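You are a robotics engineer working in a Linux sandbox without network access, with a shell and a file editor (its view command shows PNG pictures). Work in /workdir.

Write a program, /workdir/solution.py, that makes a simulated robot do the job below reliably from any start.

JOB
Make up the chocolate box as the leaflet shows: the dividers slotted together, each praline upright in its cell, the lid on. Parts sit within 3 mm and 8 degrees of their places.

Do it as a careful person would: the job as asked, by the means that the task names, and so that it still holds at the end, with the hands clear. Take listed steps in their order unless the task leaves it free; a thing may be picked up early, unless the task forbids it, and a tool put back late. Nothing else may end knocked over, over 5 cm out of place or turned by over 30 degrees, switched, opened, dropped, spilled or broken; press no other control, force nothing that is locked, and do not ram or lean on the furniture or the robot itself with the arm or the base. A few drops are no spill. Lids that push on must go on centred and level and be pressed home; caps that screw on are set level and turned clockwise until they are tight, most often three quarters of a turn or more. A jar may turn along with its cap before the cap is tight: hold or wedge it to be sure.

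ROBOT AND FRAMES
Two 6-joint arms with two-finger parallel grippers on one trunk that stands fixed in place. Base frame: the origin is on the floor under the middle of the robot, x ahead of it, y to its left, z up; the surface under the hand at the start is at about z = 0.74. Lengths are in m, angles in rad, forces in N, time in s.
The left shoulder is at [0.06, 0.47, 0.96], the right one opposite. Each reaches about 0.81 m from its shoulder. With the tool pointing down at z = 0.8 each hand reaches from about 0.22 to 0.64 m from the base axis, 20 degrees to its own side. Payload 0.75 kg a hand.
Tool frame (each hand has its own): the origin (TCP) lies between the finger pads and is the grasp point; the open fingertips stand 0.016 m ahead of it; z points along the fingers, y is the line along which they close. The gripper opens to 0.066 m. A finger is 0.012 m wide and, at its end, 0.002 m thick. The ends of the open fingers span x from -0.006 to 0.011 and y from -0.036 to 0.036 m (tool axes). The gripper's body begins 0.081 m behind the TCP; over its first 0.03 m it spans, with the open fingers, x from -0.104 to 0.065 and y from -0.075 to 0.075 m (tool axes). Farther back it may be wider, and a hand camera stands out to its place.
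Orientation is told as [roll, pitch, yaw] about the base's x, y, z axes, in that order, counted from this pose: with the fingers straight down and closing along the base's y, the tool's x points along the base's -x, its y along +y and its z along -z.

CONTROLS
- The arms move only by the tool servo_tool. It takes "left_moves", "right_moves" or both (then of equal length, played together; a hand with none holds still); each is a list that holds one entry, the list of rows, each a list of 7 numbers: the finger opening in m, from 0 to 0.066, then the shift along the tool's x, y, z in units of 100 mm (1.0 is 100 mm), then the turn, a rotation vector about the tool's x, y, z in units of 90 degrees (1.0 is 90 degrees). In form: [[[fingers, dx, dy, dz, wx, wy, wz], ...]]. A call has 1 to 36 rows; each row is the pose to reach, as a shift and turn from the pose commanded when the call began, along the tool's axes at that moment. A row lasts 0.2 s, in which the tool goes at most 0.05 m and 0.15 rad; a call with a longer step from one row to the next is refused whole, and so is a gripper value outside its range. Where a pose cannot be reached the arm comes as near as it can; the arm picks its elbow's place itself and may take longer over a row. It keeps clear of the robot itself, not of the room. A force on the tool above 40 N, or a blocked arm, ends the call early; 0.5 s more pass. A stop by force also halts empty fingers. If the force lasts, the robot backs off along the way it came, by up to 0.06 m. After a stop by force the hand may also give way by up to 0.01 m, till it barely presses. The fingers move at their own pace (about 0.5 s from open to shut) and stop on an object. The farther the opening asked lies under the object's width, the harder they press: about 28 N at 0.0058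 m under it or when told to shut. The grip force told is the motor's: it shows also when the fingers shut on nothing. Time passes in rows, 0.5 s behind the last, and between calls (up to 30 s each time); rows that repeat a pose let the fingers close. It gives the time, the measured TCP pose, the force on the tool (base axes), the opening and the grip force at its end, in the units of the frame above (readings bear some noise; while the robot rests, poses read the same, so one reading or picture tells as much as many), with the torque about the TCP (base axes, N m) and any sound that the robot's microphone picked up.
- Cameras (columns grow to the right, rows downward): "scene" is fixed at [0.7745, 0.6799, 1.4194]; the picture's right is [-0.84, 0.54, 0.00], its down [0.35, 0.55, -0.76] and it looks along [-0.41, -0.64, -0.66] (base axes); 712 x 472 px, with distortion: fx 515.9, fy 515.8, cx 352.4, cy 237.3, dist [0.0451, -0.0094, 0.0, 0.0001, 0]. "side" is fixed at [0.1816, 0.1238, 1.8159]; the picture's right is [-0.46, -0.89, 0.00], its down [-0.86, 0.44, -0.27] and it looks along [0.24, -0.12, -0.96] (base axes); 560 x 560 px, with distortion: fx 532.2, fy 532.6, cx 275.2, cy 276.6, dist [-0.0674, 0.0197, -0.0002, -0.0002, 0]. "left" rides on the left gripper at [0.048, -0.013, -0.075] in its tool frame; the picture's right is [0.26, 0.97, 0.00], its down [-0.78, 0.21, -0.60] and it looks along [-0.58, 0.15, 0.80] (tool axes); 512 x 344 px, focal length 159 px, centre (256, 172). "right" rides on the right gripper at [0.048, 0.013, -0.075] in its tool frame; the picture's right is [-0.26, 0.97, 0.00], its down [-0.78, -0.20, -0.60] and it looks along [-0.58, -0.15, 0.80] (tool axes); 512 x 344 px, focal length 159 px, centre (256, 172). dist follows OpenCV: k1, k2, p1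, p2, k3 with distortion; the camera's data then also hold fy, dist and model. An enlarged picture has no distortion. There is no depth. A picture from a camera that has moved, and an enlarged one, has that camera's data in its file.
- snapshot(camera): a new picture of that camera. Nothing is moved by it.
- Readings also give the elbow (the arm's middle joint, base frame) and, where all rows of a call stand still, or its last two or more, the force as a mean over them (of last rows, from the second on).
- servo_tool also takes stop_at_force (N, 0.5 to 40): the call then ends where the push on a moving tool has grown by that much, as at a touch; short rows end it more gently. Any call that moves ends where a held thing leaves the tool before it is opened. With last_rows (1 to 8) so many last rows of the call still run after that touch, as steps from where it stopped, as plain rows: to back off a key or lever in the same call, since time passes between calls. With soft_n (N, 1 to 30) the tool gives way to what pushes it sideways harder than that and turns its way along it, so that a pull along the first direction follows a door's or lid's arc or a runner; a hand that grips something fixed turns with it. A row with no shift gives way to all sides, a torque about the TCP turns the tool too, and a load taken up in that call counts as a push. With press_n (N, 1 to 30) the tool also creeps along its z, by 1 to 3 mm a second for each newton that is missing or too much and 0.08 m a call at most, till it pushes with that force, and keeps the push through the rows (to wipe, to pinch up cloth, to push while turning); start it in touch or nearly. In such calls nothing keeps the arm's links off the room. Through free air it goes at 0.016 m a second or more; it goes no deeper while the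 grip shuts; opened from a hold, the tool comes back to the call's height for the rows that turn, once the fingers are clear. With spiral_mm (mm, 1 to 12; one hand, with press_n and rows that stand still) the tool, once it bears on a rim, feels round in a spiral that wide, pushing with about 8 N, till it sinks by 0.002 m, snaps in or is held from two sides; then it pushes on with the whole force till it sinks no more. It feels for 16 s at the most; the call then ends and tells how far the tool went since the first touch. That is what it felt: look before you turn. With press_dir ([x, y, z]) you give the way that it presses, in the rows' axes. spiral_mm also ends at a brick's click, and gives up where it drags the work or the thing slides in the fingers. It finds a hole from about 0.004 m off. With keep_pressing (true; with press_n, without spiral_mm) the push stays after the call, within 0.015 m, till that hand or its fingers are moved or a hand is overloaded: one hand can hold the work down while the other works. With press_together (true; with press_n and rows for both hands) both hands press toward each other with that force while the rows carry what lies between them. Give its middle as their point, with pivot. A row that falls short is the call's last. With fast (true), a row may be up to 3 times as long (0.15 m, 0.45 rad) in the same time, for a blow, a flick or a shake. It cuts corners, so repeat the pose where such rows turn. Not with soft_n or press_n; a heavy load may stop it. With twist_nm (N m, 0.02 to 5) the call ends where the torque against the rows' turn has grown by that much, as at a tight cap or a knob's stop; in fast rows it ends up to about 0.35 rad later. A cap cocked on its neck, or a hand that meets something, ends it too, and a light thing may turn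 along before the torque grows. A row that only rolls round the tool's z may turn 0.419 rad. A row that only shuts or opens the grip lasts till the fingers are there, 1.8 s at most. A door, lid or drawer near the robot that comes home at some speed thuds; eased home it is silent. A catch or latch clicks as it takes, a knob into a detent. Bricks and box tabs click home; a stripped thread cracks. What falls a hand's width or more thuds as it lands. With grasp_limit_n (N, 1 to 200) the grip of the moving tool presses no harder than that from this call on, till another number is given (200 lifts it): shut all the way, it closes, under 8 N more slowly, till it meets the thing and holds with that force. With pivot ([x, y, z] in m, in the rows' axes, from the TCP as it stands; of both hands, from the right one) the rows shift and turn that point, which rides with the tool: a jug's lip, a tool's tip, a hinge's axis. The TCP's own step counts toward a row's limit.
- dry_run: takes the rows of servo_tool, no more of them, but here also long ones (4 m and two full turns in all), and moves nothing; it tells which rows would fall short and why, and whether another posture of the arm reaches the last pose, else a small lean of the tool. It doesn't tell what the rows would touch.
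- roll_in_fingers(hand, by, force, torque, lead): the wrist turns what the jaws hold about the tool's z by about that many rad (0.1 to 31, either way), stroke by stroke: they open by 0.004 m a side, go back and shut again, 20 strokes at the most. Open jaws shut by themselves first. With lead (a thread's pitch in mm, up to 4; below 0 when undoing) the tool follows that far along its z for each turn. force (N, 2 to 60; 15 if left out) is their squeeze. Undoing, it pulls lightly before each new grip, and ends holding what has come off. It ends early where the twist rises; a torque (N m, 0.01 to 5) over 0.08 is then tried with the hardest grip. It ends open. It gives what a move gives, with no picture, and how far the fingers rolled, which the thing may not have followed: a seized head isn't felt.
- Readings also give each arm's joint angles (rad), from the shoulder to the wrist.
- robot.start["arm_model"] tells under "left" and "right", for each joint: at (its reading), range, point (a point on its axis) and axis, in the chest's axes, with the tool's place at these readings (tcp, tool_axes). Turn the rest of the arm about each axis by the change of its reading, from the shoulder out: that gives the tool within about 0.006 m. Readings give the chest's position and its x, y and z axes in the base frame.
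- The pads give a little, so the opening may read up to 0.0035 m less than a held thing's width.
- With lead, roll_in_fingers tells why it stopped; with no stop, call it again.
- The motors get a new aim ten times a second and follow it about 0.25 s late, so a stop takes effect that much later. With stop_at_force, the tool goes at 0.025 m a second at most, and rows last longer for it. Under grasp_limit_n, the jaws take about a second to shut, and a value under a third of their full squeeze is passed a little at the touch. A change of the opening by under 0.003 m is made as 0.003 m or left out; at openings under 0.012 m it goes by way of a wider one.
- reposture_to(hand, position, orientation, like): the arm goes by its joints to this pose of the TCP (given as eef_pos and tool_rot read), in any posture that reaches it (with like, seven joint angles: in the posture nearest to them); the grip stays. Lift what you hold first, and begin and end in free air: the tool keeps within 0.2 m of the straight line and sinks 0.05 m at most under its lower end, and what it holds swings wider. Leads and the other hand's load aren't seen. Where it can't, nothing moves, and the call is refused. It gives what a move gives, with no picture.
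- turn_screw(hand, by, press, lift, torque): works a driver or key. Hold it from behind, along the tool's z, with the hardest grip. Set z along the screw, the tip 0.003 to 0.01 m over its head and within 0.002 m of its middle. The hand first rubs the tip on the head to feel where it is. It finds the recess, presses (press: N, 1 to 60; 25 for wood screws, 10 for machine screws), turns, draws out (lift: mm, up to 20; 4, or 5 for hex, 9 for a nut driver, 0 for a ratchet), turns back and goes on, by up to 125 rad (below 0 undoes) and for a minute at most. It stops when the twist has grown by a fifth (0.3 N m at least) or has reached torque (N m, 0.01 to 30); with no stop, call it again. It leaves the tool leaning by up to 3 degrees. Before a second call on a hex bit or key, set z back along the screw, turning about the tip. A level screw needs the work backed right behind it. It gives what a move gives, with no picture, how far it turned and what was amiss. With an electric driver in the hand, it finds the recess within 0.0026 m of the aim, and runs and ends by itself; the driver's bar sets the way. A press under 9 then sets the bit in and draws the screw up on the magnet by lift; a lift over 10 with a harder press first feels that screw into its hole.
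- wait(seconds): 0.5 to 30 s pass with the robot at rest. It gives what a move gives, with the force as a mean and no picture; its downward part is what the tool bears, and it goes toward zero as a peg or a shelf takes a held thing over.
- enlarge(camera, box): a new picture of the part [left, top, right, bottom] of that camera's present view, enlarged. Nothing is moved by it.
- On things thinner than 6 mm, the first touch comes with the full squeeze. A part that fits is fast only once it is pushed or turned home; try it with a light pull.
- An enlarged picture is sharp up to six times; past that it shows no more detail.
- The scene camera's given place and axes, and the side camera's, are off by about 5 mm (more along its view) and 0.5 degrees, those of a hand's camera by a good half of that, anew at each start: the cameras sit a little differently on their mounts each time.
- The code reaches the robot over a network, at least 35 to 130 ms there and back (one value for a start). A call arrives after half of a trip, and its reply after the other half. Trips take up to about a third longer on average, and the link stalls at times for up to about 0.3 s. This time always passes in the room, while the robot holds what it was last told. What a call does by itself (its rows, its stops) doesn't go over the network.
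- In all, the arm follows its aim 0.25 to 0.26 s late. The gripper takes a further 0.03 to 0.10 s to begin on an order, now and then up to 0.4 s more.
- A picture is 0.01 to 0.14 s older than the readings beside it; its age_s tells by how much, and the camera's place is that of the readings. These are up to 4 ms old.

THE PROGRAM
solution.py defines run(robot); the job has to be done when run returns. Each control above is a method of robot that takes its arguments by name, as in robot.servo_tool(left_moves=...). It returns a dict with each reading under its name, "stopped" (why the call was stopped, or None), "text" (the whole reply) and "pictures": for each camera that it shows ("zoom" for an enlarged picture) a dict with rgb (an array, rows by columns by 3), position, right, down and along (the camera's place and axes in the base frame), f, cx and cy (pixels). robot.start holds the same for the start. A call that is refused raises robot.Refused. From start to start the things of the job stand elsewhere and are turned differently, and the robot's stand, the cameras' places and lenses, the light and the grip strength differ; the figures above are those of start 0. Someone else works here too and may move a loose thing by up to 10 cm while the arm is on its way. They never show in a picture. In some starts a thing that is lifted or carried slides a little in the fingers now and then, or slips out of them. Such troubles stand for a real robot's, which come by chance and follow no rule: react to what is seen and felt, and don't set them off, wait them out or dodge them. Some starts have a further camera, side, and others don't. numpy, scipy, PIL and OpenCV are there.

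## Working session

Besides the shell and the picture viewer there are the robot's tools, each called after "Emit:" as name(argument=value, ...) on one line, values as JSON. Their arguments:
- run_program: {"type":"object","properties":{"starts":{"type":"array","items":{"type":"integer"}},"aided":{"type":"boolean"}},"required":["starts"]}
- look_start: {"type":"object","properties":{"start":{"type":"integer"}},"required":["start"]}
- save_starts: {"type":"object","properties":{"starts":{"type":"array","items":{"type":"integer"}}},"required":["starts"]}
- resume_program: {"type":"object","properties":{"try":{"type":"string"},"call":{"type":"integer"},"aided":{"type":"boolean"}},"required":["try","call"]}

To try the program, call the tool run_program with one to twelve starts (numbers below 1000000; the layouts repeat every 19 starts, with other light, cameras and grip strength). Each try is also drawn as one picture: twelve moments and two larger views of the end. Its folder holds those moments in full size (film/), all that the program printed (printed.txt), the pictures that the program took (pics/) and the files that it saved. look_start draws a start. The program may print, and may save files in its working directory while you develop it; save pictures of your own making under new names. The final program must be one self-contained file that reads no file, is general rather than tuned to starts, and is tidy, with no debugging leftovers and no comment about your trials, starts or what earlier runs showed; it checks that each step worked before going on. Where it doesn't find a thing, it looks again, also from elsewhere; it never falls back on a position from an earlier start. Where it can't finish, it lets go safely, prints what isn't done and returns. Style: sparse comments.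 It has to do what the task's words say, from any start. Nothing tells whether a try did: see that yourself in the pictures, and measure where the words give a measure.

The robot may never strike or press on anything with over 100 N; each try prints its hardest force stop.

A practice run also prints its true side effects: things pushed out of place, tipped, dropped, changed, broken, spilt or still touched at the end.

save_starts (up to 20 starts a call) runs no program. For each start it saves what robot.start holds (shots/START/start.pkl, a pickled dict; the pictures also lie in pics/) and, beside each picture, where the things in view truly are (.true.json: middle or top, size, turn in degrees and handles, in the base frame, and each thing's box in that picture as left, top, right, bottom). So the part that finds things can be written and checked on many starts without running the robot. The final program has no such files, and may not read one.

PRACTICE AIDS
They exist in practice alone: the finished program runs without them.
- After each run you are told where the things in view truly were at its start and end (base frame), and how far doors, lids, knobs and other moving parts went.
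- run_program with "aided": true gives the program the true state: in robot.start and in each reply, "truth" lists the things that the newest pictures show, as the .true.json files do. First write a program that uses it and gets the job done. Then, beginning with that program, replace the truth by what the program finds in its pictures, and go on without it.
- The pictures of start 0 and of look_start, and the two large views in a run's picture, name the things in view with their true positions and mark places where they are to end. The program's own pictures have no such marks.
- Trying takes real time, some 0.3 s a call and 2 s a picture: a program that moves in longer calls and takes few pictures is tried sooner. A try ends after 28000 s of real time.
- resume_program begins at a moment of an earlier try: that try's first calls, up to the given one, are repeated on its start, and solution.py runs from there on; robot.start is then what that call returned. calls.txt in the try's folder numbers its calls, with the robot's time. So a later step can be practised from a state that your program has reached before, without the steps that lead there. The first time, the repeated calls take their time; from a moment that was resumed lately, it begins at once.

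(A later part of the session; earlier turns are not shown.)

```bash
cd /workdir; cat src/60_cell.py src/85_lid.py src/90_run.py
```

```text
# ---------------------------------------------------------------- the robot at its table

HIGH = 0.87
CALIBRATION_VIEWS = [(0, 0, 0, 0.27), (0.5, 0, 0.8, 0.2), (0.5, 0.25, -1.0, 0.28), (0, 0.1, -1.5, 0.25),
                     (-0.5, 0, -0.8, 0.2), (-0.5, 0.25, 1.0, 0.28), (0, 0.1, 1.5, 0.2), (0, 0.35, 0, 0.22)]


def lowest(pose):
    return min((pose @ hull)[:, 2].min() for hull in HAND_HULLS + finger_hulls(WIDE))


def corners(shape, pose):
    return pose @ np.vstack([part.corners for part in shape])


def level(pose, z):
    return flat(*pose.p[:2], z, pose.yaw)


def turned_like(pose, model):
    """The one of a symmetric thing's two poses that lies nearer to the model's."""
    return pose if pose.R[:, 0] @ model.R[:, 0] >= 0 else pose @ flat(0, 0, 0, np.pi)


class Cell:
    def __init__(self, robot):
        self.robot = robot
        self.left, self.right = self.arms = [Arm(robot, side) for side in ("left", "right")]
        self.fixed_cameras = [name for name in ("scene", "side") if name in robot.start["pictures"]]
        self.box = None

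    def view_of(self, picture, arm=None):
        view = View(picture)
        if arm:
            view.q = arm.chain.joints(view.pose @ arm.given_mount.inv, arm.q)
            view.q = arm.q if view.q is None else view.q
            view.pose = arm.chain.pose(view.q + arm.offsets) @ arm.mount
        self.mask(view, arm)
        PICS.append(dict(picture,rgb=cv2.imencode('.png',picture['rgb'],[16,6])[1],pose=(view.pose.p,view.pose.R),hidden=cv2.imencode('.png',view.hidden)[1],tag=(getattr(self,'tag',''),arm and arm.side),arms=[(a.pose.p,a.pose.R,a.gap) for a in self.arms])); view.n=len(PICS)-1  #DBG
        return view

    def mask(self, view, arm):
        view.hidden[:] = 0
        for each in self.arms:
            hulls = [view.pose @ arm.mount.inv @ hull for hull in finger_hulls(arm.gap)] if each is arm else each.hulls()
            for hull in hulls:
                if view.depth(hull).min() > (-1 if each is arm else 0):
                    view.paint(view.hidden, hull)

    def look(self, arm):
        return self.view_of(self.robot.snapshot(camera=arm.side)["pictures"][arm.side], arm)

    def look_fixed(self):
        return [self.view_of(self.robot.snapshot(camera=name)["pictures"][name]) for name in self.fixed_cameras]

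    def zoom(self, arm, points, margin=8 * MM):
        lens = arm.lens
        lens.pose = arm.camera
        depth = np.maximum(lens.depth(points), 0.04)[:, None]
        pixels, spare = lens.project(points), margin * lens.f / depth
        low, high = np.clip((pixels - spare).min(0), 0, lens.size), np.clip((pixels + spare).max(0), 0, lens.size)
        half = lens.size / 2 * np.clip(((high - low) / lens.size).max(), 1 / 6, 1)
        middle = np.clip((low + high) / 2, half, lens.size - half)
        box = [int(round(v)) for v in (*(middle - half), *(middle + half))]
        return self.view_of(self.robot.enlarge(camera=arm.side, box=box)["pictures"]["zoom"], arm)

    def viewpoint(self, arm, target, distance, side=0.0, slant=0.0, roll=0.0, ahead=0.15):
        """A pose from which the hand's camera sees the target; more slanted and farther off as the reach demands."""
        for far in distance * np.array([1, 1.25, 1.55, 1.9]):
            spot, poses = arm.mount.p + far * np.array([-np.sin(ahead), 0, np.cos(ahead)]), []
            for lean in np.arange(0, 1.2, 0.05):
                R = about_z(arm.bearing(target) + side) @ turn([0, -lean, 0]) @ pointing_down(roll)
                pose = Pose(target - R @ spot, R)
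                if len(poses) <= round(slant / 0.05) and lowest(pose) > TABLE + 0.065 and arm.can(pose, 0.57):
                    poses.append(pose)
            if poses:
                return poses[-1]
        return None

    def travel(self, arm, goal, **options):
        """Up, across and down, clear of everything on the table."""
        reach = 0.015 if min(lowest(goal), lowest(arm.pose)) < TABLE + 0.055 else 0.1
        if norm((goal.p - arm.pose.p)[:2]) < reach and norm(turn_of(goal.R @ arm.pose.R.T)) < 0.15:
            return arm.line(goal, **options)
        self.rise(arm)
        arm.swing(goal + UP * max(0, HIGH - 0.05 - lowest(goal)))
        if lowest(goal) < HIGH - 0.05:
            arm.line(goal, **options)

    def visit(self, arm, pose):
        """Goes to a viewpoint, if there is one; tells whether the hand got there."""
        try:
            return pose is not None and not self.travel(arm, pose)
        except Stopped:
            return False

    def rise(self, arm):
        missing = HIGH - 0.05 - lowest(arm.pose)
        if missing > 5 * MM:
            arm.line(arm.pose + UP * missing)

    def park(self, arm):
        self.travel(arm, Pose(arm.chain.shoulder + [0.25, 0, 0.02], pointing_down(0)))

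    def calibrate(self):
        """Finds the box, and from several views of it the joints' offsets and the cameras' mounts."""
        for arm in self.arms:
            self.park(arm)
        candidates = box_candidates(self.look_fixed())
        for _ in range(7):
            for arm in self.arms:
                arm.offsets, arm.mount = np.zeros(6), arm.given_mount
            candidates = candidates or box_candidates(self.survey())
            if candidates:
                self.box, sightings = candidates.pop(0), []
                # The last round shows that the box has not been moved meanwhile.
                rounds = (self.left, 8, 5), (self.right, 8, 5), (self.left, 2, 1)
                if all(self.calibrate_arm(arm, sightings, views) >= needed for arm, views, needed in rounds):
                    return
                candidates = box_candidates(self.look_fixed()) if len(sightings) > 2 else candidates
        raise Trouble("the box is not found")

    def calibrate_arm(self, arm, sightings, count):
        """Adds sightings of the box; tells how many of them agree with the rest."""
        tips, before, misfit = [], len(sightings), np.zeros(0)
        for number, (side, slant, roll, distance) in enumerate(CALIBRATION_VIEWS[:count]):
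            if not self.visit(arm, self.viewpoint(arm, self.box.p + UP * RIM / 2, distance, side, slant, roll)):
                continue
            if count > 2 and len(tips) < 3:
                tips.append(self.zoom(arm, corners(fingertips(arm.gap), arm.pose + arm.pose.R[:, 2] * 0.008), 0))
                self.find_fingertips(arm, tips)
            view = self.look(arm)
            guesses = [self.box] if len(sightings) > before else [c for c in box_candidates([view]) if norm(c.p - self.box.p) < 0.13]
            fits = [Fit([view], BOX, turned_like(guess, self.box), [RED], FREE, (20, 12, 6, 3), 4 * MM) for guess in guesses]
            fit = max(fits, key=lambda f: f.share, default=None)
            log('cal',arm.side,number,view.n,fit and (fit.pose,round(fit.share,2)))  #DBG
            if fit and fit.share > 0.5:
                view = self.zoom(arm, corners(BOX, fit.pose))
                fit = Fit([view], BOX, fit.pose, [RED], FREE, (4, 2, 1))
                log('   ',view.n,fit.pose,round(fit.share,2),fit.count)  #DBG
                if fit.share > 0.7 and fit.count > 150:
                    spread = np.linalg.inv(fit.info + 1e-3 * np.eye(6)) + np.diag([0.4 * MM] * 3 + [0.08 * DEG] * 3) ** 2
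                    sightings.append((arm, view.q, view.pose.inv @ fit.pose, np.linalg.cholesky(np.linalg.inv(spread)).T))
                    misfit = self.adjust(sightings)
                    log('    misfit',misfit.round(1))  #DBG
            if number >= 2 and len(sightings) == before or (misfit > 8).any():
                break
        self.park(arm)
        return 0 if (misfit > 8).any() else (misfit[before:] < 3).sum()

    def find_fingertips(self, arm, views):
        for view in views:
            view.pose = arm.given_mount
            view.hidden[:] = 1
            for s in (-1, 1):
                view.paint(view.hidden, np.array(cuboid((-14, 18), (s * (arm.gap * 500 - 8), s * (arm.gap * 500 + 12)), (3, 24))) * MM, 0)
        fit = Fit(views, fingertips(arm.gap), Pose(), [DARK], [4 * MM] * 3 + [1e-4] * 3, (5, 3, 1.5, 1), 0.7 * MM)
        log('tips',fit.pose,round(fit.share,2))  #DBG
        arm.mount_guess = (fit.pose.inv @ arm.given_mount, 0.4 * MM) if fit.share > 0.6 else (arm.given_mount, 3 * MM)

    def adjust(self, sightings):
        arms = [arm for arm in self.arms if any(s[0] is arm for s in sightings)]
        scale = np.concatenate([[3 * DEG] * 6 + [arm.mount_guess[1]] * 3 + [0.3 * DEG] * 3 for arm in arms] + [[0.1, 0.1, 0.5]])
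        guess = self.box

        def misses(x):
            values = x * scale
            for arm, own in zip(arms, values[:-3].reshape(-1, 12)):
                arm.offsets, arm.mount = own[:6], moved(own[6:]) @ arm.mount_guess[0]
            self.box = flat(*(guess.p[:2] + values[-3:-1]), TABLE, guess.yaw + values[-1])
            return np.concatenate([weight @ ((arm.chain.pose(q + arm.offsets) @ arm.mount @ seen).inv @ self.box).vector
                                   for arm, q, seen, weight in sightings] + [x])

        x = least_squares(misses, np.zeros(len(scale)), loss="soft_l1", f_scale=2, diff_step=None, ftol=1e-4).x
        return np.sqrt((misses(x)[:-len(x)].reshape(-1, 6) ** 2).mean(1))

    def survey(self, arms=None):
        views = []
        for arm in arms or self.arms:
            for x, y in ((0.3, 0.52), (0.5, 0.52), (0.54, 0.28), (0.4, 0.36), (0.26, 0.33), (0.27, 0.17), (0.34, 0.04), (0.52, 0.05)):
                if self.visit(arm, self.viewpoint(arm, np.array([x, y * arm.outward, TABLE]), 0.3)):
                    views.append(self.look(arm))
            self.park(arm)
        return views


# ---------------------------------------------------------------- the lid

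LID_PLACE = flat(0, 0, 17.5 * MM, 0)
BY_BOW = pinch(0, 0, LID_HEIGHT + 2 * MM, 0)
HANGING = (4 * MM, 1 * MM, 3 * MM, 2 * DEG, 3 * DEG, 1 * DEG)
WIDELY = (10, 6, 3, 1.5, 1)


class LidStep:
    """The left hand takes the lid by its bow and presses it on, while the right hand's camera follows the box."""

    def __init__(self, table):
        self.table, self.arm = table, table.left
        self.held, self.bridge, self.on_box = BY_BOW.inv, None, False

    def run(self):
        for _ in range(14):
            try:
                if self.holds():
                    self.put_on()
                elif self.bridge is None:
                    self.prepare()
                elif not self.on_box:
                    self.fetch()
                elif self.inspect():
                    return
            except Stopped:
                continue
        raise Trouble("the lid could not be put on")

    def holds(self):
        return self.arm.opening == 0 and 0.01 < self.arm.gap < 0.024

    def tool(self, depth, out=0.0, tilt=0.0):
        """Holds the lid's corner next to the arm so many mm under the rim and out from the box, lower than the rest by tilt mm."""
        box = turned_like(self.table.box, flat(0, 0, 0, self.arm.bearing(self.table.box.p)))
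        x, y = np.where((box.inv @ self.arm.chain.shoulder)[:2] > 0, 1, -1)
        corner = np.array([83 * x, 43 * y, 0]) * MM
        slant = turn([-y * tilt / 86, x * tilt / 166, 0])
        return box @ Pose(corner + np.array([out * x, out * y, -depth]) * MM + UP * RIM, slant) @ Pose(-corner) @ self.held.inv

    def in_reach(self):
        return all(self.arm.can(self.tool(depth, -5), 0.595) for depth in (-45, 12))

    def watch(self, things=()):
        """The box as the right hand's camera sees it, or None."""
        table = self.table
        fit = table.track_box(table.zoom(table.right, corners(BOX, table.box)), things)
        return level(fit.pose, TABLE) if fit.share > 0.5 else None

    def prepare(self):
        """The lid will hide the box from the left camera, so both cameras measure it beforehand."""
        table, arm = self.table, self.arm
        table.station()
        if self.in_reach():
            arm.opening = WIDE
            table.travel(arm, self.tool(-30))
            own, other = table.close_up(arm, BOX, level(table.box, TABLE), [RED], LEVEL, others=table.contents(table.box)), self.watch()
            if own.share > 0.5 and other:
                table.box = level(own.pose, own.pose.p[2])
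                self.bridge = table.box @ other.inv
                return
        table.recover_box()

    def find(self):
        table, arm = self.table, self.arm
        arm.opening = WIDE
        for views in table.searches(arm, table.lid.p if table.lid else arm.chain.shoulder * [1, 1, 0] + [0.3, -0.08, TABLE]):
            guess = table.lid_in(views)
            if guess:
                table.visit(arm, table.viewpoint(arm, guess.p + UP * LID_HEIGHT, 0.2))
                fit = table.close_up(arm, LID, guess, [RED], RESTING, WIDELY)
                if fit.share > 0.5:
                    table.lid = fit.pose
                    return
        raise Trouble("the lid is not found")

    def fetch(self):
        table, arm = self.table, self.arm
        self.find()
        ways = [way for way in both_ways(table.lid) if arm.can(way @ BY_BOW + UP * 0.05, 0.6)]
        if not ways:
            raise Trouble("the lid is out of reach")
        lid = min(ways, key=lambda way: abs(wrap(way.yaw - arm.bearing(way.p))))
        arm.opening = 0.04
        table.travel(arm, lid @ BY_BOW + UP * 0.04)
        fit = table.close_up(arm, LID, lid, [RED], RESTING, WIDELY)
        if fit.share > 0.5:
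            goal = fit.pose @ BY_BOW
            arm.line(goal + UP * 0.02, goal, step=0.008)
            arm.trim(goal, PAD, (1.5, 1, 1), 8)
            self.held = arm.pose.inv @ fit.pose
            arm.grip(0, grasp_limit_n=200)
            log('lid gripped',arm.gap,arm.reply['left_grip_force'],self.held)  #DBG
            if self.holds():
                arm.line(arm.pose + UP * 0.02, arm.pose + UP * 0.07, step=0.012)
            else:
                arm.grip(0.04)

    def measure(self):
        """Measures the lid in the hand and the box under it; tells whether both were seen."""
        table, arm = self.table, self.arm
        fit = table.close_up(arm, LID, arm.pose @ self.held, [RED], HANGING, WIDELY)
        if fit.share > 0.5:
            self.held = arm.pose.inv @ fit.pose
        box = self.watch([(LID, arm.pose @ self.held)])
        log('  held',self.held)  #DBG
        if box:
            table.box = self.bridge @ box
        else:
            table.recover_box()
        return box is not None

    def put_on(self):
        """Hooks one corner over the box, draws it snug, levels the lid and presses it home."""
        table, arm = self.table, self.arm
        table.station()
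        if not self.in_reach():
            return table.recover_box()
        arm.carry(self.tool(-45))
        table.lid = level(table.box, TABLE)
        if not self.measure():
            return None
        arm.line(self.tool(-6, 4.5, 8), step=0.008)
        if not self.measure():
            return None
        arm.trim(self.tool(-6, 4.5, 8), self.held.p, (1.2, 1.2, 1.5), 6)
        arm.line(self.tool(5, 4.5, 8), step=0.003)
        arm.trim(self.tool(5, 4.5, 8), self.held.p, (1.5, 1.5, 1), 4)
        log('  hooked',self.tool(5,4.5,8).inv@arm.pose,arm.force,true_lid(table))  #DBG
        home = self.tool(12.5, -5)
        arm.line(self.tool(5, -3, 8), self.tool(5, -5), home, step=0.002)
        log('  down',home.inv@arm.pose,arm.force,true_lid(table))  #DBG
        if arm.pose.p[2] - home.p[2] > 5 * MM:
            return arm.line(arm.pose + UP * 0.015, arm.pose + UP * 0.05, step=0.005)
        self.on_box = True
        arm.line(home + UP * -0.011, step=0.002)
        arm.send([arm.aim] * 3)
        log('  pressed',home.inv@arm.pose,arm.force,true_lid(table))  #DBG
        arm.line(home + UP * MM, step=0.004)
        arm.grip(0.034)
        return arm.line(arm.pose + UP * 0.04, step=0.01)

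    def inspect(self):
        """Tells whether the lid lies level, right down on the box."""
        table, arm = self.table, self.arm
        arm.opening = WIDE
        table.visit(arm, table.viewpoint(arm, table.box.p + UP * RIM, 0.22, slant=0.3))
        lid = table.close_up(arm, LID, table.box @ LID_PLACE, [RED], RESTING, WIDELY, [(BOX, table.box)])
        box = table.close_up(arm, BOX, level(lid.pose, table.box.p[2]), [RED], LEVEL, (4, 2, 1), [(LID, lid.pose)])
        miss = (box.pose @ LID_PLACE).inv @ lid.pose
        log('LID',miss,round(lid.share,2),round(box.share,2),true_lid(table))  #DBG
        self.on_box = lid.share > 0.5 and abs(miss.p[2]) < 3 * MM and miss.tilt < 2.2 * DEG
        return self.on_box


# ---------------------------------------------------------------- the job

def steps(table):
    sweets, shorts = PralineWork(table), [DividerStep(table, SHORT, place) for place in SHORT_PLACES]

    def set_out():
        table.park(table.right)
        table.spot = table.work_spot()
        table.bring_box(table.left)
        table.park(table.left)
        table.station()

    def pralines():
        table.park(table.left)
        for colour, place in sweets.cells():
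            if all(norm(place.p - other.p) > MM for _, other in table.packed):
                sweets.pack(colour, place)

    def squaring():
        table.station()
        for short in shorts:
            short.straighten()

    return [("finding the box", table.calibrate), ("finding the parts", table.take_stock), ("finding the pralines", sweets.take_stock),
            ("bringing the box within reach", set_out), ("the long divider", DividerStep(table, LONG, LONG_PLACE).run),
            *[(f"short divider {k + 1}", short.run) for k, short in enumerate(shorts)],
            ("the pralines", pralines), ("checking the dividers", squaring), ("the lid", LidStep(table).run)]


def persist(step):
    for _ in range(2):
        try:
            return step()
        except Stopped:
            continue
    return step()


def run(robot):
    table = Table(robot)
    left_to_do = steps(table)
    try:
        while left_to_do:
            table.tag=left_to_do[0][0]; log('STEP',table.tag,table.left.reply['t'])  #DBG
            persist(left_to_do[0][1])
            left_to_do.pop(0)
        print("The chocolate box is made up.")
    except (Trouble, robot.Refused) as trouble:
        import traceback; log(traceback.format_exc())  #DBG
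        print(f"Stopped: {trouble}. Not done: {', '.join(name for name, _ in left_to_do)}.")
    except Exception: import traceback; log(traceback.format_exc()); print(traceback.format_exc()[-300:])  #DBG
    for arm in table.arms:
        try:
            persist(partial(table.let_go, arm))
        except (Trouble, robot.Refused) as trouble:
            print(f"The {arm.side} hand is not clear: {trouble}.")
    dump(table)  #DBG
```

```bash
cd /workdir; sed -n 142,187p runs/026_start47/log.txt | cut -c1-170
```

```text
STEP cycle 0 307.9
     trim 0 True [ 0.6 -0.3 -0.1  0.1] [ 0.6 -0.3 -0.1] [ 0.6 -0.3 -0.1]
pinched 0.8 <[12.8  0.2 30. ] [  0.2 179.9  -0.4]>
  watch 89 <[310.   40.2 739.9] [-0.1 -0.2 89. ]> 0.98 278
  watch 90 <[311.8  39.2 739.5] [-0.4 -0.4 88.9]> 0.96 413
  fit: hand <[12.5  0.8 29.4] [ -0.3 179.6  -0.8]> place <[-2.2  2.5 39.7] [ 0.8 -0.4 20.1]> 0.74 212 [-0.3 -0.9  3.7]
  fit: hand <[12.7  0.7 29.4] [ -0.6 179.8  -0.9]> place <[-2.4  2.3 39.6] [ 0.8 -0.2 20. ]> 0.71 208 [-0.3 -0.9  3.7]
  slot [39.81 -0.56 13.86] 0.82 457
     trim 8 True [-0.7 -0.4 -0.1  0.5] [-1.5 -1.5 -3. ] [ 1.9 -0.4  0.5]
  watch 91 <[310.1  40.  740. ] [-0.  -0.2 89. ]> 0.99 267
  watch 92 <[311.8  39.2 739.5] [-0.4 -0.5 88.9]> 0.94 387
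  fit: hand <[12.8  0.8 29.4] [ -0.8 179.6  -0.6]> place <[-1.2  0.4 29.9] [-0.2 -0.3 19.4]> 0.78 226 [-1.2  2.4 -2.8]
  fit: hand <[12.8  0.8 29.4] [ -0.9 179.6  -0.7]> place <[-1.2  0.3 29.9] [-0.2 -0.3 19.4]> 0.78 226 [-1.2  2.4 -2.8]
  slot [39.87 -0.55 13.81] 0.81 409
     trim 0 True [-1.2 -0.4 -0.6  0.2] [-1.2 -0.4 -0.6] [-1.2 -0.4 -0.6]
     trim 10 True [-1.  -0.6 -0.6  0.5] [-1.5 -1.8 -1.4] [-0.2 -0.6  0.1]
     trim 3 True [-0.3 -0.3 -0.9  0.1] [-2.4 -0.3 -1.2] [-0.3  0.4 -0.7]
  watch 93 <[311.4  39.9 740.2] [-0.1 -0.1 88.3]> 0.95 258
  watch 94 <[313.   39.2 739.6] [-0.3 -0.5 88.2]> 0.93 378
  fit: hand <[12.9  0.9 29.1] [ -0.8 179.8  -0.9]> place <[-0.3  1.5 16.2] [0.4 0.5 0.7]> 0.76 219 [ 1.6 -2.3  4.5]
  fit: hand <[13.   0.9 29.1] [ -0.8 179.9  -1.1]> place <[-0.3  1.6 16.2] [0.5 0.6 0.7]> 0.75 214 [ 1.6 -2.3  4.5]
  slot [39.86 -0.59 13.62] 0.8 467
     trim 13 True [-0.8  0.3  0.2  0.5] [-2.1 -0.  -1.9] [1.4 1.3 0.9]
  mouth <[0.  0.2 7.4] [ 0.1  0.  -0.3]> [ 0.4 -0.8  5.1]
     trim 4 True [-0.3  0.7 -1.8  0.5] [-0.3  0.6 -2.4] [ 0.3  0.7 -1.8]
  seat 0 <[-0.5  1.3  6.5] [ 0.2  0.  -0.4]> [-3.8  5.7 14.3] 0.8
  watch 95 <[314.9  34.2 739.9] [ 0.  -0.1 87.7]> 0.92 211
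  watch 96 <[316.3  33.5 739.5] [-0.4 -0.4 87.6]> 0.95 433
  fit: hand <[  9.9 -59.   71.8] [-178.6   -1.6   -0.9]> place <[0.4 0.6 5.4] [ 1.6  0.6 -0.5]> 0.88 299 [ 1.3 -1.6  4.6]
 CHECK 77 <[0.4 0.6 5.4] [ 1.6  0.6 -0.5]> 0.6
     trim 5 True [ 0.  -0.2  0.2  0.5] [-0.1 -1.9  0.2] [ 0.2 -0.2  0.8]
pinched 0.8 <[12.1 -0.2 29.8] [  0.9 179.6   2.6]>
  watch 97 <[314.1  34.1 740.3] [ 0.  -0.  87.9]> 0.78 150
  watch 98 <[315.7  33.5 739.6] [-0.3 -0.5 87.9]> 0.96 383
  fit: hand <[12.4 -0.4 29.4] [ -0.3 180.    0.1]> place <[-0.3 -0.1 12.9] [ 0.4 -0.2 -0.7]> 0.7 194 [-0.5 -0.1 -6.7]
  fit: hand <[12.4 -0.5 29.3] [ -0.5 179.9   0.2]> place <[-0.4 -0.2 13. ] [ 0.3 -0.2 -0.8]> 0.71 195 [-0.5 -0.1 -6.7]
  slot [39.73  1.07 13.75] 0.05 31
     trim 1 True [ 0.4 -0.  -0.6  0.4] [-0.4 -0.  -1.7] [ 0.4  0.1 -0.6]
  mouth <[0.7 0.1 6.9] [-0.1 -0.1 -0.3]> [-3.7  4.7  3.1]
     trim 1 True [-0.4 -0.8 -0.2  0.2] [-0.4 -0.8 -1.9] [ 0.1 -0.2 -0.2]
  seat 0 <[1.2 0.4 2.5] [-0.1 -0.2 -0.2]> [-4.3  6.   6.8] 0.8
  watch 99 <[315.2  33.8 739.7] [ 0.1 -0.1 87.6]> 0.96 227
  watch 100 <[316.7  32.9 739.6] [-0.3 -0.4 87.5]> 0.98 450
  fit: hand <[ 11.9 -55.3  74.5] [   0.7 -177.6   -0.6]> place <[-0.2  0.7  2.3] [-0.3  2.5  0.1]> 0.7 234 [  7.7 -10.4  -4.1]
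 CHECK 77 <[-0.2  0.7  2.3] [-0.3  2.5  0.1]> 0.8
     trim 6 True [-0.3 -1.2  0.6  0.4] [-0.9 -1.9 -2.6] [ 0.7 -0.5  1.5]
```

```bash
cd /workdir; cat src/30_shapes.py | sed -n 1,90p; cd dev; python3 see.py 026_start47 93-98 3 520 raw
```

```text
# ---------------------------------------------------------------- the things (mm; origin in the middle of the underside)

TABLE = 0.74
BOARD = TABLE + 6 * MM
FLOOR = 3.2 * MM
RIM = 30 * MM
DIVIDER_HEIGHT = 21 * MM
LID_HEIGHT = 14 * MM


def cuboid(xs, ys, zs):
    return [(x, y, z) for x in xs for y in ys for z in zs]


def plate(outline):
    return Part([(x, y, z) for x, z in outline for y in (-1, 1)], GOLD)


def top_edge(x0, x1):
    return Part(cuboid((x0, x1), (-1, 1), (21, 21.02)), SHINE)


def tooth(x0, x1, bevel0, bevel1):
    return [plate([(x0, 10.5), (x0, 18), (x0 + bevel0, 21), (x1 - bevel1, 21), (x1, 18), (x1, 10.5)]),
            top_edge(x0 + bevel0, x1 - bevel1)]


class Divider:
    """A kind of divider: its solids, its holder's, where it is pinched (mm) and how far askew it enters the box."""

    def __init__(self, parts, length, holder, along, depth, skew):
        self.parts, self.length, self.along, self.depth, self.skew = parts, length, along * MM, depth * MM, skew * DEG
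        self.holder = [Part(cuboid((-holder, holder), (1.4 * s, 9.4 * s), (0, 6)), OTHER) for s in (-1, 1)]

    def __iter__(self):
        return iter(self.parts)


BOX = ([Part(cuboid((-81.5, 81.5), (39 * s, 41.5 * s), (0, 30)), RED) for s in (-1, 1)]
       + [Part(cuboid((79 * s, 81.5 * s), (-39, 39), (0, 30)), RED) for s in (-1, 1)]
       + [Part(cuboid((-79, 79), (-39, 39), (0, 4.4)), OTHER)])
LONG = Divider([plate([(-78.5, 0), (78.5, 0), (78.5, 10.5), (-78.5, 10.5)])] + tooth(-78.5, -41.35, 0, 1.35)
               + tooth(-38.65, -1.35, 1.35, 1.35) + tooth(1.35, 38.65, 1.35, 1.35) + tooth(41.35, 78.5, 1.35, 0),
               length=157, holder=47, along=-20, depth=9, skew=15)
SHORT = Divider([plate([(-38.5, 10.5), (38.5, 10.5), (38.5, 21), (-38.5, 21)]), top_edge(-38.5, 38.5)]
                + [plate([(38.5 * s, 0), (2.7 * s, 0), (1.35 * s, 3), (1.35 * s, 10.5), (38.5 * s, 10.5)]) for s in (-1, 1)],
                length=77, holder=24, along=12, depth=7, skew=20)
LID = ([Part(cuboid((-84, 84), (-44, 44), (0, 14)), RED),
        Part(cuboid((-80.3, 80.3), (-40.3, 40.3), (14, 14.05)), OTHER),
        Part(cuboid((-84.3, 84.3), (-9, 9), (0.2, 14.3)), GOLD)]
       + [Part(cuboid((3 * s,), (-9, 9), (14, 25)) + cuboid((22 * s, 39 * s), (-9, 9), (14, 38)), GOLD) for s in (-1, 1)])


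def lathe(profile, stuff):
    angles = np.arange(18) * 20 * DEG
    return Part([(r * np.cos(a), r * np.sin(a), z) for r, z in profile for a in angles], stuff)


# A praline's origin is the middle of its cup's rim.
CUP_HEIGHT = 11 * MM
DOMES = {RED: [(11.9, 0), (11.7, 3.5), (10.3, 7), (7, 9.1), (2, 9.8)],
         GOLD: [(12.2, 0), (12.1, 6.5), (11.1, 8.9), (8.5, 10)],
         BLUE: [(12.2, 0), (11.5, 2.9), (9, 6.9), (5.4, 9.8), (1.3, 11.3)],
         WHITE: [(12.3, 0), (12.1, 4.6), (10.9, 7.4), (7.5, 9), (3, 9.3)]}
PRALINE = {colour: [lathe([(10.7, -10.7), (13.3, 0)], CUP), lathe(dome, colour)] for colour, dome in DOMES.items()}


def fingertips(gap):
    return [Part([(x, s * (gap * 500 + y), z) for x, y, z in cuboid((-2.5, 7.6), (0, 1.45), (16,))
                  + [(-11.4, 2.1, -14), (14.8, 2.1, -14), (-11.4, 14.7, -14), (13.5, 14.7, -14)]], DARK) for s in (-1, 1)]


def finger_hulls(gap):
    """Corner lists (m, tool axes) that enclose the fingers."""
    hulls = (cuboid((-3.3, 8.4), (-0.5, 2.2), (16.7,)) + cuboid((-19, 21), (3.5, 26), (-40,)),
             cuboid((-19, 20), (4, 24), (-36,)) + cuboid((-23, 29), (4.5, 27), (-47, -58)) + cuboid((-23, 26), (4.5, 30), (-81,)))
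    return [(np.array(hull) * MM + [0, gap / 2, 0]) * [1, s, 1] for hull in hulls for s in (-1, 1)]


HAND_HULLS = [np.array(cuboid((-104, 70), (-78, 78), (-62, -125))) * MM, np.array(cuboid((-70, 50), (-45, 45), (-125, -240))) * MM]
HAND_POINTS = np.array(cuboid(range(-104, 70, 13), range(-78, 79, 13), (-81,)) + cuboid((30, 50, 70), range(-39, 40, 13), (-64,))
                       + cuboid((-104, -60, 70), (-78, 0, 78), (-100, -125)) + cuboid((-70, 50), (-45, 45), range(-145, -250, -20))) * MM


def finger_points(gap):
    """Points on the fingers' outer edges (m, tool axes)."""
    return np.array([(x, s * (gap * 500 + y), 16 - h) for h in np.r_[0:20:0.5, 20:60:4] for s in (-1, 1)
                     for x in (-2.5 - 0.3 * h, 2.5, 7.6 + 0.24 * h) for y in (0, 1.45 + 0.44 * h)]) * MM
```

View /workdir/v/a.png

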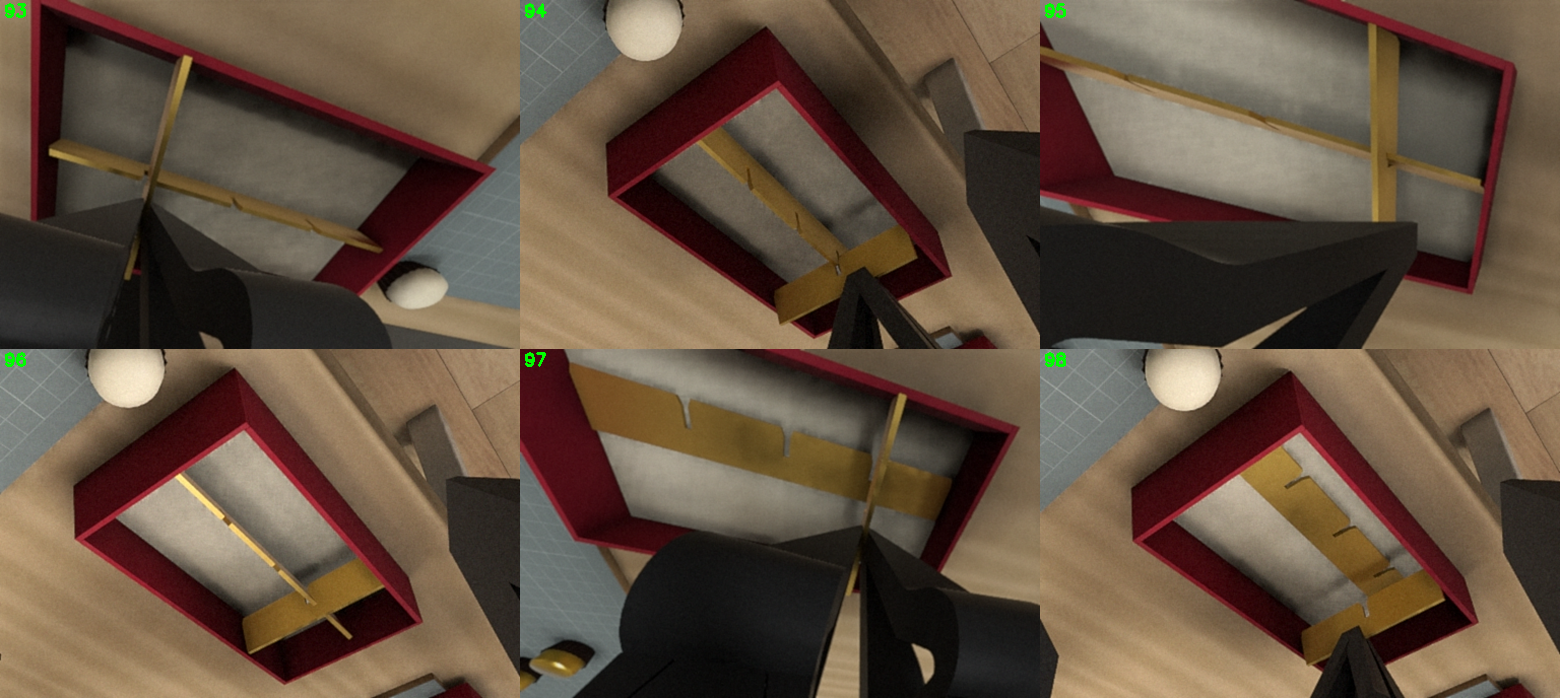

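```bash
cd /workdir; for f in runs/*/log.txt; do awk -v f=$f '/^STEP/{s=$0} /left the tool/&&/^STOP/{print f, "|", s, "|", substr(p,1,70), "|", substr($0,1,30), substr($0,length($0)-60)} {p=$0}' $f; done | cut -c1-260; ls runs | wc -l; cat src/55_pralines_seen.py; cat dev/hdr.py
```

```text
runs/016_start19/log.txt |  | wall 0.002 | STOP left stopped in row 5 (le ; the commanded pose is now the measured one [ 4.7 -6.4 -0.7]
runs/019_start19/log.txt |  | lid gripped 0.018 20.8 <[ 2.   0.4 30.7] [  -0.3 -179.9    0.2]> | STOP left stopped in row 7 (le manded pose is now the measured one [ 4.8 -1.2  0.7] t: 176.9
runs/020_start19/log.txt | STEP the pralines |   gripped 24.0 [ 3.26  0.   16.54] 4.2 | STOP right stopped in row 9 (r 3 3.3 1.1] 449.3 <[ 435.8 -117.4  821.3] [-34.4 156.4   4. ]>
runs/020_start19/log.txt | STEP the pralines |   gripped 21.4 [ 1.62  0.   20.29] 7.4 | STOP right stopped in row 2 (r [4.1 8.3 0.6] 572.4 <[331.  -26.3 784.1] [ 65.9 152.4  -8. ]>
runs/020_start19/log.txt | STEP the pralines |   gripped 19.7 [ 2.59  0.   21.63] 3.4 | STOP right stopped in row 2 (r .6 10.  -0.3] 586.2 <[330.8 -27.5 784.2] [ 66.1 152.3  -8.2]>
runs/020_start19/log.txt | STEP the pralines |   gripped 20.2 [ 3.11  0.   21.24] 4.8 | STOP right stopped in row 2 (r .3 -4.4  7.3] 623.4 <[327.6 -33.6 781.1] [ 74.6 148.9  -9.6]>
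runs/020_start19/log.txt | STEP the pralines |   gripped 21.4 [ 2.25  0.   20.87] 2.7 | STOP right stopped in row 2 (r .2 11.7  2.9] 643.5 <[330.1 -35.1 781.4] [ 67.3 151.8  -8.8]>
runs/020_start19/log.txt | STEP the pralines |   gripped 18.0 [ 3.43  0.   22.08] 2.9 | STOP right stopped in row 2 (r [5.3 9.6 1.6] 657.5 <[330.9 -36.1 781.5] [ 67.1 151.8  -8.3]>
runs/020_start19/log.txt | STEP the pralines |   gripped 16.1 [ 2.33  0.   23.39] 2.2 | STOP right stopped in row 2 (r .1 10.  -0.6] 674.4 <[330.  -33.9 782.4] [ 65.5 147.6 -10.9]>
runs/020_start19/log.txt | STEP the pralines |   gripped 23.5 [ 3.1   0.   18.99] 3.7 | STOP right stopped in row 2 (r [0.1 1.  0.4] 685.6 <[332.5 -36.2 784.9] [ 65.  147.7 -11.3]>
runs/020_start19/log.txt | STEP the pralines |   gripped 17.8 [ 1.96 -0.   22.32] 4.7 | STOP right stopped in row 2 (r .8  9.8 -0.5] 696.3 <[330.2 -35.2 782.8] [ 64.6 147.8 -10.9]>
runs/020_start19/log.txt | STEP the pralines |   gripped 17.5 [ 3.19 -0.   22.51] 0.7 | STOP right stopped in row 2 (r [3.  6.8 1. ] 715.0 <[331.8 -35.5 783.5] [ 65.1 147.6 -11.2]>
runs/020_start19/log.txt | STEP the pralines |      trim 2 True [-0.5 -0.2  0.6  0.1] | STOP right stopped in row 1 (r .7 -1.8  0.8] 841.6 <[347.9 -68.3 779.9] [ 45.7 138.6 -14.9]>
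runs/020_start19/log.txt | STEP the pralines |   gripped 19.4 [ 4.02  0.   21.75] 2.9 | STOP right stopped in row 3 (r [0.2 0.2 0.9] 905.5 <[348.6 -84.3 782.9] [ 45.4 139.1 -14.5]>
runs/020_start19/log.txt | STEP the pralines |   gripped 16.3 [ 4.77  0.   22.53] 2.5 | STOP right stopped in row 3 (r .5 -8.   0.7] 958.8 <[350.8 -91.8 785.2] [ 55.4 135.7 -17.1]>
runs/020_start19/log.txt | STEP the pralines |   gripped 19.7 [ 6.05  0.   20.55] 4.3 | STOP right stopped in row 3 (r -6.7 -0.1] 999.8 <[ 358.2 -106.3  781.4] [ 55.2 135.9 -17.4]>
runs/020_start48/log.txt | STEP the pralines |   gripped 16.1 [ 4.33  0.   23.75] 4.2 | STOP right stopped in row 1 (r .5  6.8 -0.5] 707.9 <[326.7 -28.6 782.5] [-75.5 153.1   7.4]>
runs/020_start48/log.txt | STEP the pralines |   gripped 17.2 [ 6.21  0.   22.7 ] 3.9 | STOP right stopped in row 2 (r 7 7.3 0.3] 819.3 <[285.6  88.3 785.5] [-149.1   84.8   19.3]>
runs/020_start48/log.txt | STEP the pralines |   gripped 18.7 [ 3.75 -0.   22.35] 4.9 | STOP right stopped in row 2 (r -4.5 -0.2] 836.8 <[287.2  90.5 784.3] [-127.1  111.3   17.2]>
runs/020_start48/log.txt | STEP the pralines |   gripped 16.1 [ 3.27  0.   22.86] 3.5 | STOP right stopped in row 2 (r -4.9 -0.5] 852.2 <[286.1  87.9 783.3] [-119.9  118.7   15.9]>
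runs/022_start19/log.txt | STEP the pralines 420.9 |   gripped 24.2 [ 2.56 -0.   18.17] 3.1 | STOP right stopped in row 4 (r  0.5 -1.2] 528.7 <[ 512.9 -338.9  802.9] [-23.3 178.1  -0.3]>
runs/022_start46/log.txt | STEP bringing the box within reach 225.0 | wall 0.001 | STOP left stopped in row 9 (le .4 -5.6  0.7] 259.8 <[379.5  61.6 789.9] [ 79.5 155.4  -4.6]>
runs/022_start47/log.txt | STEP the pralines 440.2 |   gripped 24.2 [ 2.01  0.   17.62] 3.9 | STOP right stopped in row 4 (r -3.7 -0.6] 591.8 <[289.9 -84.5 799.3] [-107.6  139.5    4.7]>
runs/022_start50/log.txt | STEP the pralines 398.5 |   gripped 24.1 [ 5.05  0.   17.18] 6.1 | STOP right stopped in row 4 (r  1.3 -0.7] 513.5 <[ 538.6 -240.6  801.8] [-39.8 150.1   8.9]>
runs/022_start50/log.txt | STEP the pralines 398.5 |   gripped 24.4 [ 2.   -0.   17.27] 2.5 | STOP right stopped in row 4 (r  1.4 -0.2] 535.7 <[ 534.2 -242.   794.3] [-40.3 151.2   8.6]>
runs/022_start50/log.txt | STEP the pralines 398.5 |   gripped 24.3 [ 2.34  0.   17.67] 3.3 | STOP right stopped in row 4 (r  1.7 -0.6] 558.4 <[ 536.2 -241.8  795.8] [-40.9 150.4   8.3]>
runs/022_start50/log.txt | STEP the pralines 398.5 |   gripped 23.8 [ 4.02  0.   18.43] 2.9 | STOP right stopped in row 4 (r [3.7 3.3 1.1] 809.7 <[525.7 -91.9 805.1] [-62.4 153.5   8.4]>
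runs/022_start52/log.txt | STEP the pralines 433.7 |   gripped 23.8 [ 4.4 -0.  18.3] 5.3 | STOP right stopped in row 4 (r  0.2 -0.7] 553.1 <[ 456.8 -398.   803.5] [-24.  178.1  -0.5]>
runs/022_start52/log.txt | STEP the pralines 433.7 |      trim 1 True [-0.2  0.6 -0.6 -0.1] | STOP right stopped in row 1 (r 5 1.5 0. ] 587.2 <[ 535.  -365.8  783.2] [-23.4 177.4   0.2]>
runs/022_start52/log.txt | STEP the pralines 433.7 |   gripped 23.6 [ 4.42  0.   18.1 ] 6.4 | STOP right stopped in row 4 (r  3.7 -0.4] 688.1 <[ 574.1 -220.3  803.4] [-45.3 169.6   2.1]>
runs/022_start52/log.txt | STEP the pralines 433.7 |   gripped 24.4 [ 2.64  0.   17.78] 4.2 | STOP right stopped in row 4 (r 9 3.7 1.2] 711.6 <[ 574.  -220.7  801.8] [-45.1 169.2   1.9]>
runs/022_start52/log.txt | STEP the pralines 433.7 |   gripped 16.4 [ 3.83  0.   21.04] 2.9 | STOP right stopped in row 3 (r -0.2  0. ] 864.1 <[ 483.1 -560.3  796.4] [ 24.1 178.4  -0.4]>
runs/022_start52/log.txt | STEP the pralines 433.7 |   gripped 19.2 [ 5.55 -0.   18.19] 2.7 | STOP right stopped in row 4 (r  1.  -1.1] 885.6 <[ 486.5 -559.9  798.1] [ 23.8 177.8  -0.3]>
runs/022_start52/log.txt | STEP the pralines 433.7 |   gripped 22.6 [ 1.51 -0.   15.63] 11.3 | STOP right stopped in row 4 (r  0.  -0.1] 906.4 <[ 484.5 -558.   795.3] [ 23.2 178.5  -0.1]>
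runs/022_start52/log.txt | STEP the pralines 433.7 |   gripped 15.6 [ 4.44 -0.   20.98] 3.4 | STOP right stopped in row 3 (r -1.1 -0.5] 928.1 <[ 487.  -556.9  797.4] [ 23.  177.3   0. ]>
runs/022_start52/log.txt | STEP the pralines 433.7 |   gripped 22.0 [ 1.69  0.   15.61] 6.1 | STOP right stopped in row 4 (r 2  0.8] 949.0 <[ 484.3 -556.6  794.7] [ -24.  -178.1    0.2]>
runs/022_start52/log.txt | STEP the pralines 433.7 |   gripped 20.4 [ 3.67 -0.   17.59] 3.8 | STOP right stopped in row 4 (r -0.7  0.5] 969.7 <[ 487.2 -555.   795.5] [ 23.4 178.3   0.2]>
runs/022_start52/log.txt | STEP the pralines 433.7 |   gripped 20.4 [ 1.26  0.   17.45] 4.5 | STOP right stopped in row 4 (r  -0.7] 1013.9 <[ 484.3 -557.1  796.8] [ -23.5 -178.4    0.6]>
runs/022_start52/log.txt | STEP the pralines 433.7 |   gripped 19.6 [ 3.36  0.   18.07] 5.3 | STOP right stopped in row 4 (r 0.3 -0.1] 1057.9 <[ 487.7 -557.7  796.6] [ 23.5 178.4  -0.6]>
runs/022_start56/log.txt | STEP the pralines 413.0 |   gripped 24.4 [ 2.44  0.   18.32] 2.6 | STOP right stopped in row 4 (r .7  4.8 -0.5] 712.8 <[439.5   7.2 791.9] [-81.4 140.5  14.6]>
runs/024_start58/log.txt | STEP the pralines 423.6 |   gripped 24.5 [ 2.55  0.   17.47] 5.1 | STOP right stopped in row 4 (r -0.3 -0.1] 593.7 <[ 550.  -423.   804.7] [  0.7 164.4   0. ]>
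runs/025_start68/log.txt | STEP short divider 3 404.8 | pinched 1.0 <[11.9  0.3 29.9] [ -0.1 179.6   0.9]> | STOP left stopped in row 2 (le .8  1.9 -0.2] 469.0 <[275.1  94.3 786.6] [156.2  89.    0.5]>
runs/025_start83/log.txt | STEP the pralines 452.9 |   gripped 24.2 [ 2.81 -0.   17.17] 3.9 | STOP right stopped in row 16 ( .4 -4.8  0. ] 473.5 <[314.5 112.2 818.3] [-99.9 129.4  17.4]>
runs/025_start83/log.txt | STEP the pralines 452.9 |      trim 4 True [-0.3  0.  -0.1 -0.4] [-0.8 -2.1 -0.1] [2. 0. 2.] | STOP right stopped in row 1 (r .1 -4.2  0.9] 916.6 <[387.3  71.1 780.6] [-80.9 139.7  13.7]>
runs/025_start83/log.txt | STEP the pralines 452.9 | STOP right stopped in row 1 (right hand): the held thing left the tool | STOP right stopped in row 4 (r .8  5.3 -0.5] 918.3 <[385.8  67.3 789.9] [-81.5 140.9  12.7]>
runs/025_start83/log.txt | STEP the pralines 452.9 |   gripped 25.8 [ 2.92  0.   12.47] 3.1 | STOP right stopped in row 11 ( 6.3   2.4] 994.0 <[ 561.4 -181.8  765.1] [-77.1 155.7   5. ]>
runs/026_start83/log.txt | STEP cycle 16 998.1 | pinched 0.7 <[11.6 -0.6 32.3] [   0.1 -179.9    0.2]> | STOP left stopped in row 2 (le 2 -7.5  1. ] 1008.8 <[402.3  34.7 837.2] [154.6  91.7  -0.1]>
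102
def along_axis(p, axis):
    """A pose with this z axis."""
    spin = np.cross(UP, axis)
    return Pose(p, turn(spin / (norm(spin) + 1e-9) * np.arccos(np.clip(axis[2], -1, 1))) if axis[2] > -0.9999 else turn([np.pi, 0, 0]))


def directions(count):
    z, angle = np.linspace(1, -1, count), np.arange(count) * 2.39996
    return np.c_[np.sqrt(1 - z * z) * np.cos(angle), np.sqrt(1 - z * z) * np.sin(angle), z]


class Patch:
    """The part of a view around a point, seen straight on, rated for cup and for each dome."""

    SIDE, GRAIN = 84, 0.7 * MM

    def __init__(self, view, point):
        self.eye, distance = view.pose.p, norm(point - view.pose.p)
        self.pose = along_axis(self.eye, (point - self.eye) / distance)
        self.f = distance / self.GRAIN
        u = (np.arange(2 * self.SIDE) - self.SIDE + 0.5) / 2 / self.f
        pixels = view.project(self.pose @ (np.dstack([*np.meshgrid(u, u), np.ones((len(u), len(u)))]) * distance))
        rgb, shown = view.colours(pixels), view.shows(pixels)
        pale = likeness(rgb, WHITE)
        ground = np.percentile(pale[shown & (np.hypot(*np.meshgrid(u, u)) * distance > 0.02)], 70) if shown.mean() > 0.5 else 9
        maps = {stuff: likeness(rgb, stuff) for stuff in (CUP, RED, GOLD, BLUE)}
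        coloured = np.maximum.reduce(list(maps.values()))
        maps[WHITE] = 0.35 * (1 - coloured) + 0.65 * ramp(pale - ground, 0.1, 0.3) * (1 - coloured)
        for stuff in (RED, GOLD, BLUE):
            maps[stuff] = np.maximum(maps[stuff], 0.5 * ramp(rgb.max(-1), 215, 245) * ramp(pale - ground, 0.1, 0.3))
        self.maps = {stuff: cv2.resize(((2 * like - 1) * shown).astype(np.float32), (self.SIDE,) * 2, interpolation=cv2.INTER_AREA)
                     for stuff, like in maps.items()}

    def masks(self, colour, pose):
        """Where the cup and the dome would show."""
        cup, dome = masks = np.zeros((2, self.SIDE, self.SIDE), np.uint8)
        for mask, part in zip(masks, PRALINE[colour]):
            q = self.pose.inv @ (pose @ part.corners)
            pixels = q[:, :2] / q[:, 2:] * self.f + (self.SIDE - 1) / 2
            cv2.fillConvexPoly(mask, cv2.convexHull(np.round(pixels * 8).astype(np.int32)), 1, cv2.LINE_8, 3)
        if (self.eye - pose.p) @ pose.R[:, 2] > 0:
            return cup > dome, dome > 0
        return cup > 0, dome > cup

    def score(self, colour, pose):
        cup, dome = self.masks(colour, pose)
        return (self.maps[CUP][cup].sum() + self.maps[colour][dome].sum()) * (self.GRAIN / (12.3 * MM)) ** 2 / np.pi

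    def match(self, colour, pose):
        """Best score with the praline shifted across the view, and the ray to it there."""
        edge = self.SIDE // 2 - 24
        scores = sum(cv2.matchTemplate(self.maps[stuff], mask[edge:-edge, edge:-edge].astype(np.float32), cv2.TM_CCORR)
                     for stuff, mask in zip((CUP, colour), self.masks(colour, pose)))
        _, best, _, at = cv2.minMaxLoc(scores)
        return best, self.pose.R @ np.r_[(np.array(at) - edge) / self.f, 1]


def nearest_point(eyes, rays, guess):
    """Where the rays meet, leaning on the guess's height."""
    rows = [np.eye(3) - np.outer(ray, ray) / (ray @ ray) for ray in rays]
    prior = np.diag([1e-6, 1e-6, 0.02])
    return np.linalg.solve(sum(rows) + prior, sum(row @ eye for row, eye in zip(rows, eyes)) + prior @ guess)


class Praline:
    """Colour and pose of the praline near a point; real tells whether there is one."""

    def __init__(self, views, point, colours=tuple(DOMES), axes=directions(120), height=5 * MM, others=()):
        patches, found = [Patch(view, point) for view in views], []
        for colour in colours:
            for axis in axes:
                scores, rays = zip(*[patch.match(colour, along_axis(point, axis)) for patch in patches])
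                found.append((sum(scores), colour, axis, rays))
        found.sort(key=lambda each: -each[0])
        self.quality = -9
        for _, colour, axis, rays in found[:4]:
            guess = along_axis(nearest_point([patch.eye for patch in patches], rays, point), axis)
            fit = Fit(views, PRALINE[colour], guess, [CUP, colour], (height, height, height, 0.2, 0.2, 1e-3), (2.5, 1.5, 1), 2 * MM, others)
            quality = np.mean([patch.score(colour, fit.pose) for patch in patches])
            if quality > self.quality:
                self.quality, self.colour, self.pose, self.fit = quality, colour, fit.pose, fit
        self.real = self.quality > 0.45 and self.fit.share > 0.25 or self.fit.share > 0.65


import pickle,time
np.set_printoptions(suppress=True,linewidth=200,precision=2)
GM=[];LAG=[];TRIM=[];PICS=[];LOG=[]
Pose.__repr__=lambda s:'<%s %s>'%((s.p*1e3).round(1),np.degrees(turn_of(s.R)).round(1))
def log(*a):
    LOG.append(' '.join(str(round(x,3)) if isinstance(x,float) else str(x) for x in a))
    try: open('log.txt','a').write(LOG[-1]+'\n')
    except Exception: pass
def _name(s):
    s=list(s)
    return [k for k,v in globals().items() if k.isupper() and (isinstance(v,list) or hasattr(v,'parts')) and k not in('PICS','LOG') and len(list(v))>1 and list(v)[0] is s[0]][:1]
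def keep(view,items=(),fits=()):
    PICS[view.n].setdefault('drawn',[]).append(dict(pose=(view.pose.p,view.pose.R),items=[(_name(s),p.p,p.R) for s,p in items],marks=[e for f in fits for v,P,e,n in getattr(f,'marks',[]) if v is view]))
def dump(c,**kw):
    pickle.dump(dict(pics=PICS,lag=LAG,log=LOG,cal=[(a.offsets,a.mount.p,a.mount.R) for a in c.arms],box=c.box and (c.box.p,c.box.R),**kw),open('z.pkl','wb'))
def _truth(table):
    try: return table.robot.snapshot(camera='scene').get('truth') if 'truth' in table.robot.start else None
    except Exception: return None
def true_miss(table,colour,place):
    T=_truth(table)
    if not T: return ''
    b=[t for t in T if t['name']=='chocolate box']
    if not b: return 'nobox'
    B=turned_like(flat(*b[0]['centre'][:2],TABLE,b[0]['yaw']*DEG),table.box); B=flat(*B.p,table.box.yaw)
    P=[(B.inv@np.array(t['centre'])-place.p,t['tilt']) for t in T if 'praline' in t['name']]
    p=min(P,key=lambda p:norm(p[0][:2]),default=None)
    S=[round(wrap(t['yaw']-b[0]['yaw']-90,180)) for t in T if 'short' in t['name'] and norm(np.array(t['centre'])-b[0]['centre'])<.06]
    return 'TRUE',p and ((p[0][:2]*1e3).round(1).tolist(),p[1]),S
def true_lid(table):
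    return [(t['centre'],t['yaw'],t['tilt']) for t in _truth(table) or [] if t['name'] in('chocolate box','chocolate box lid')]
```

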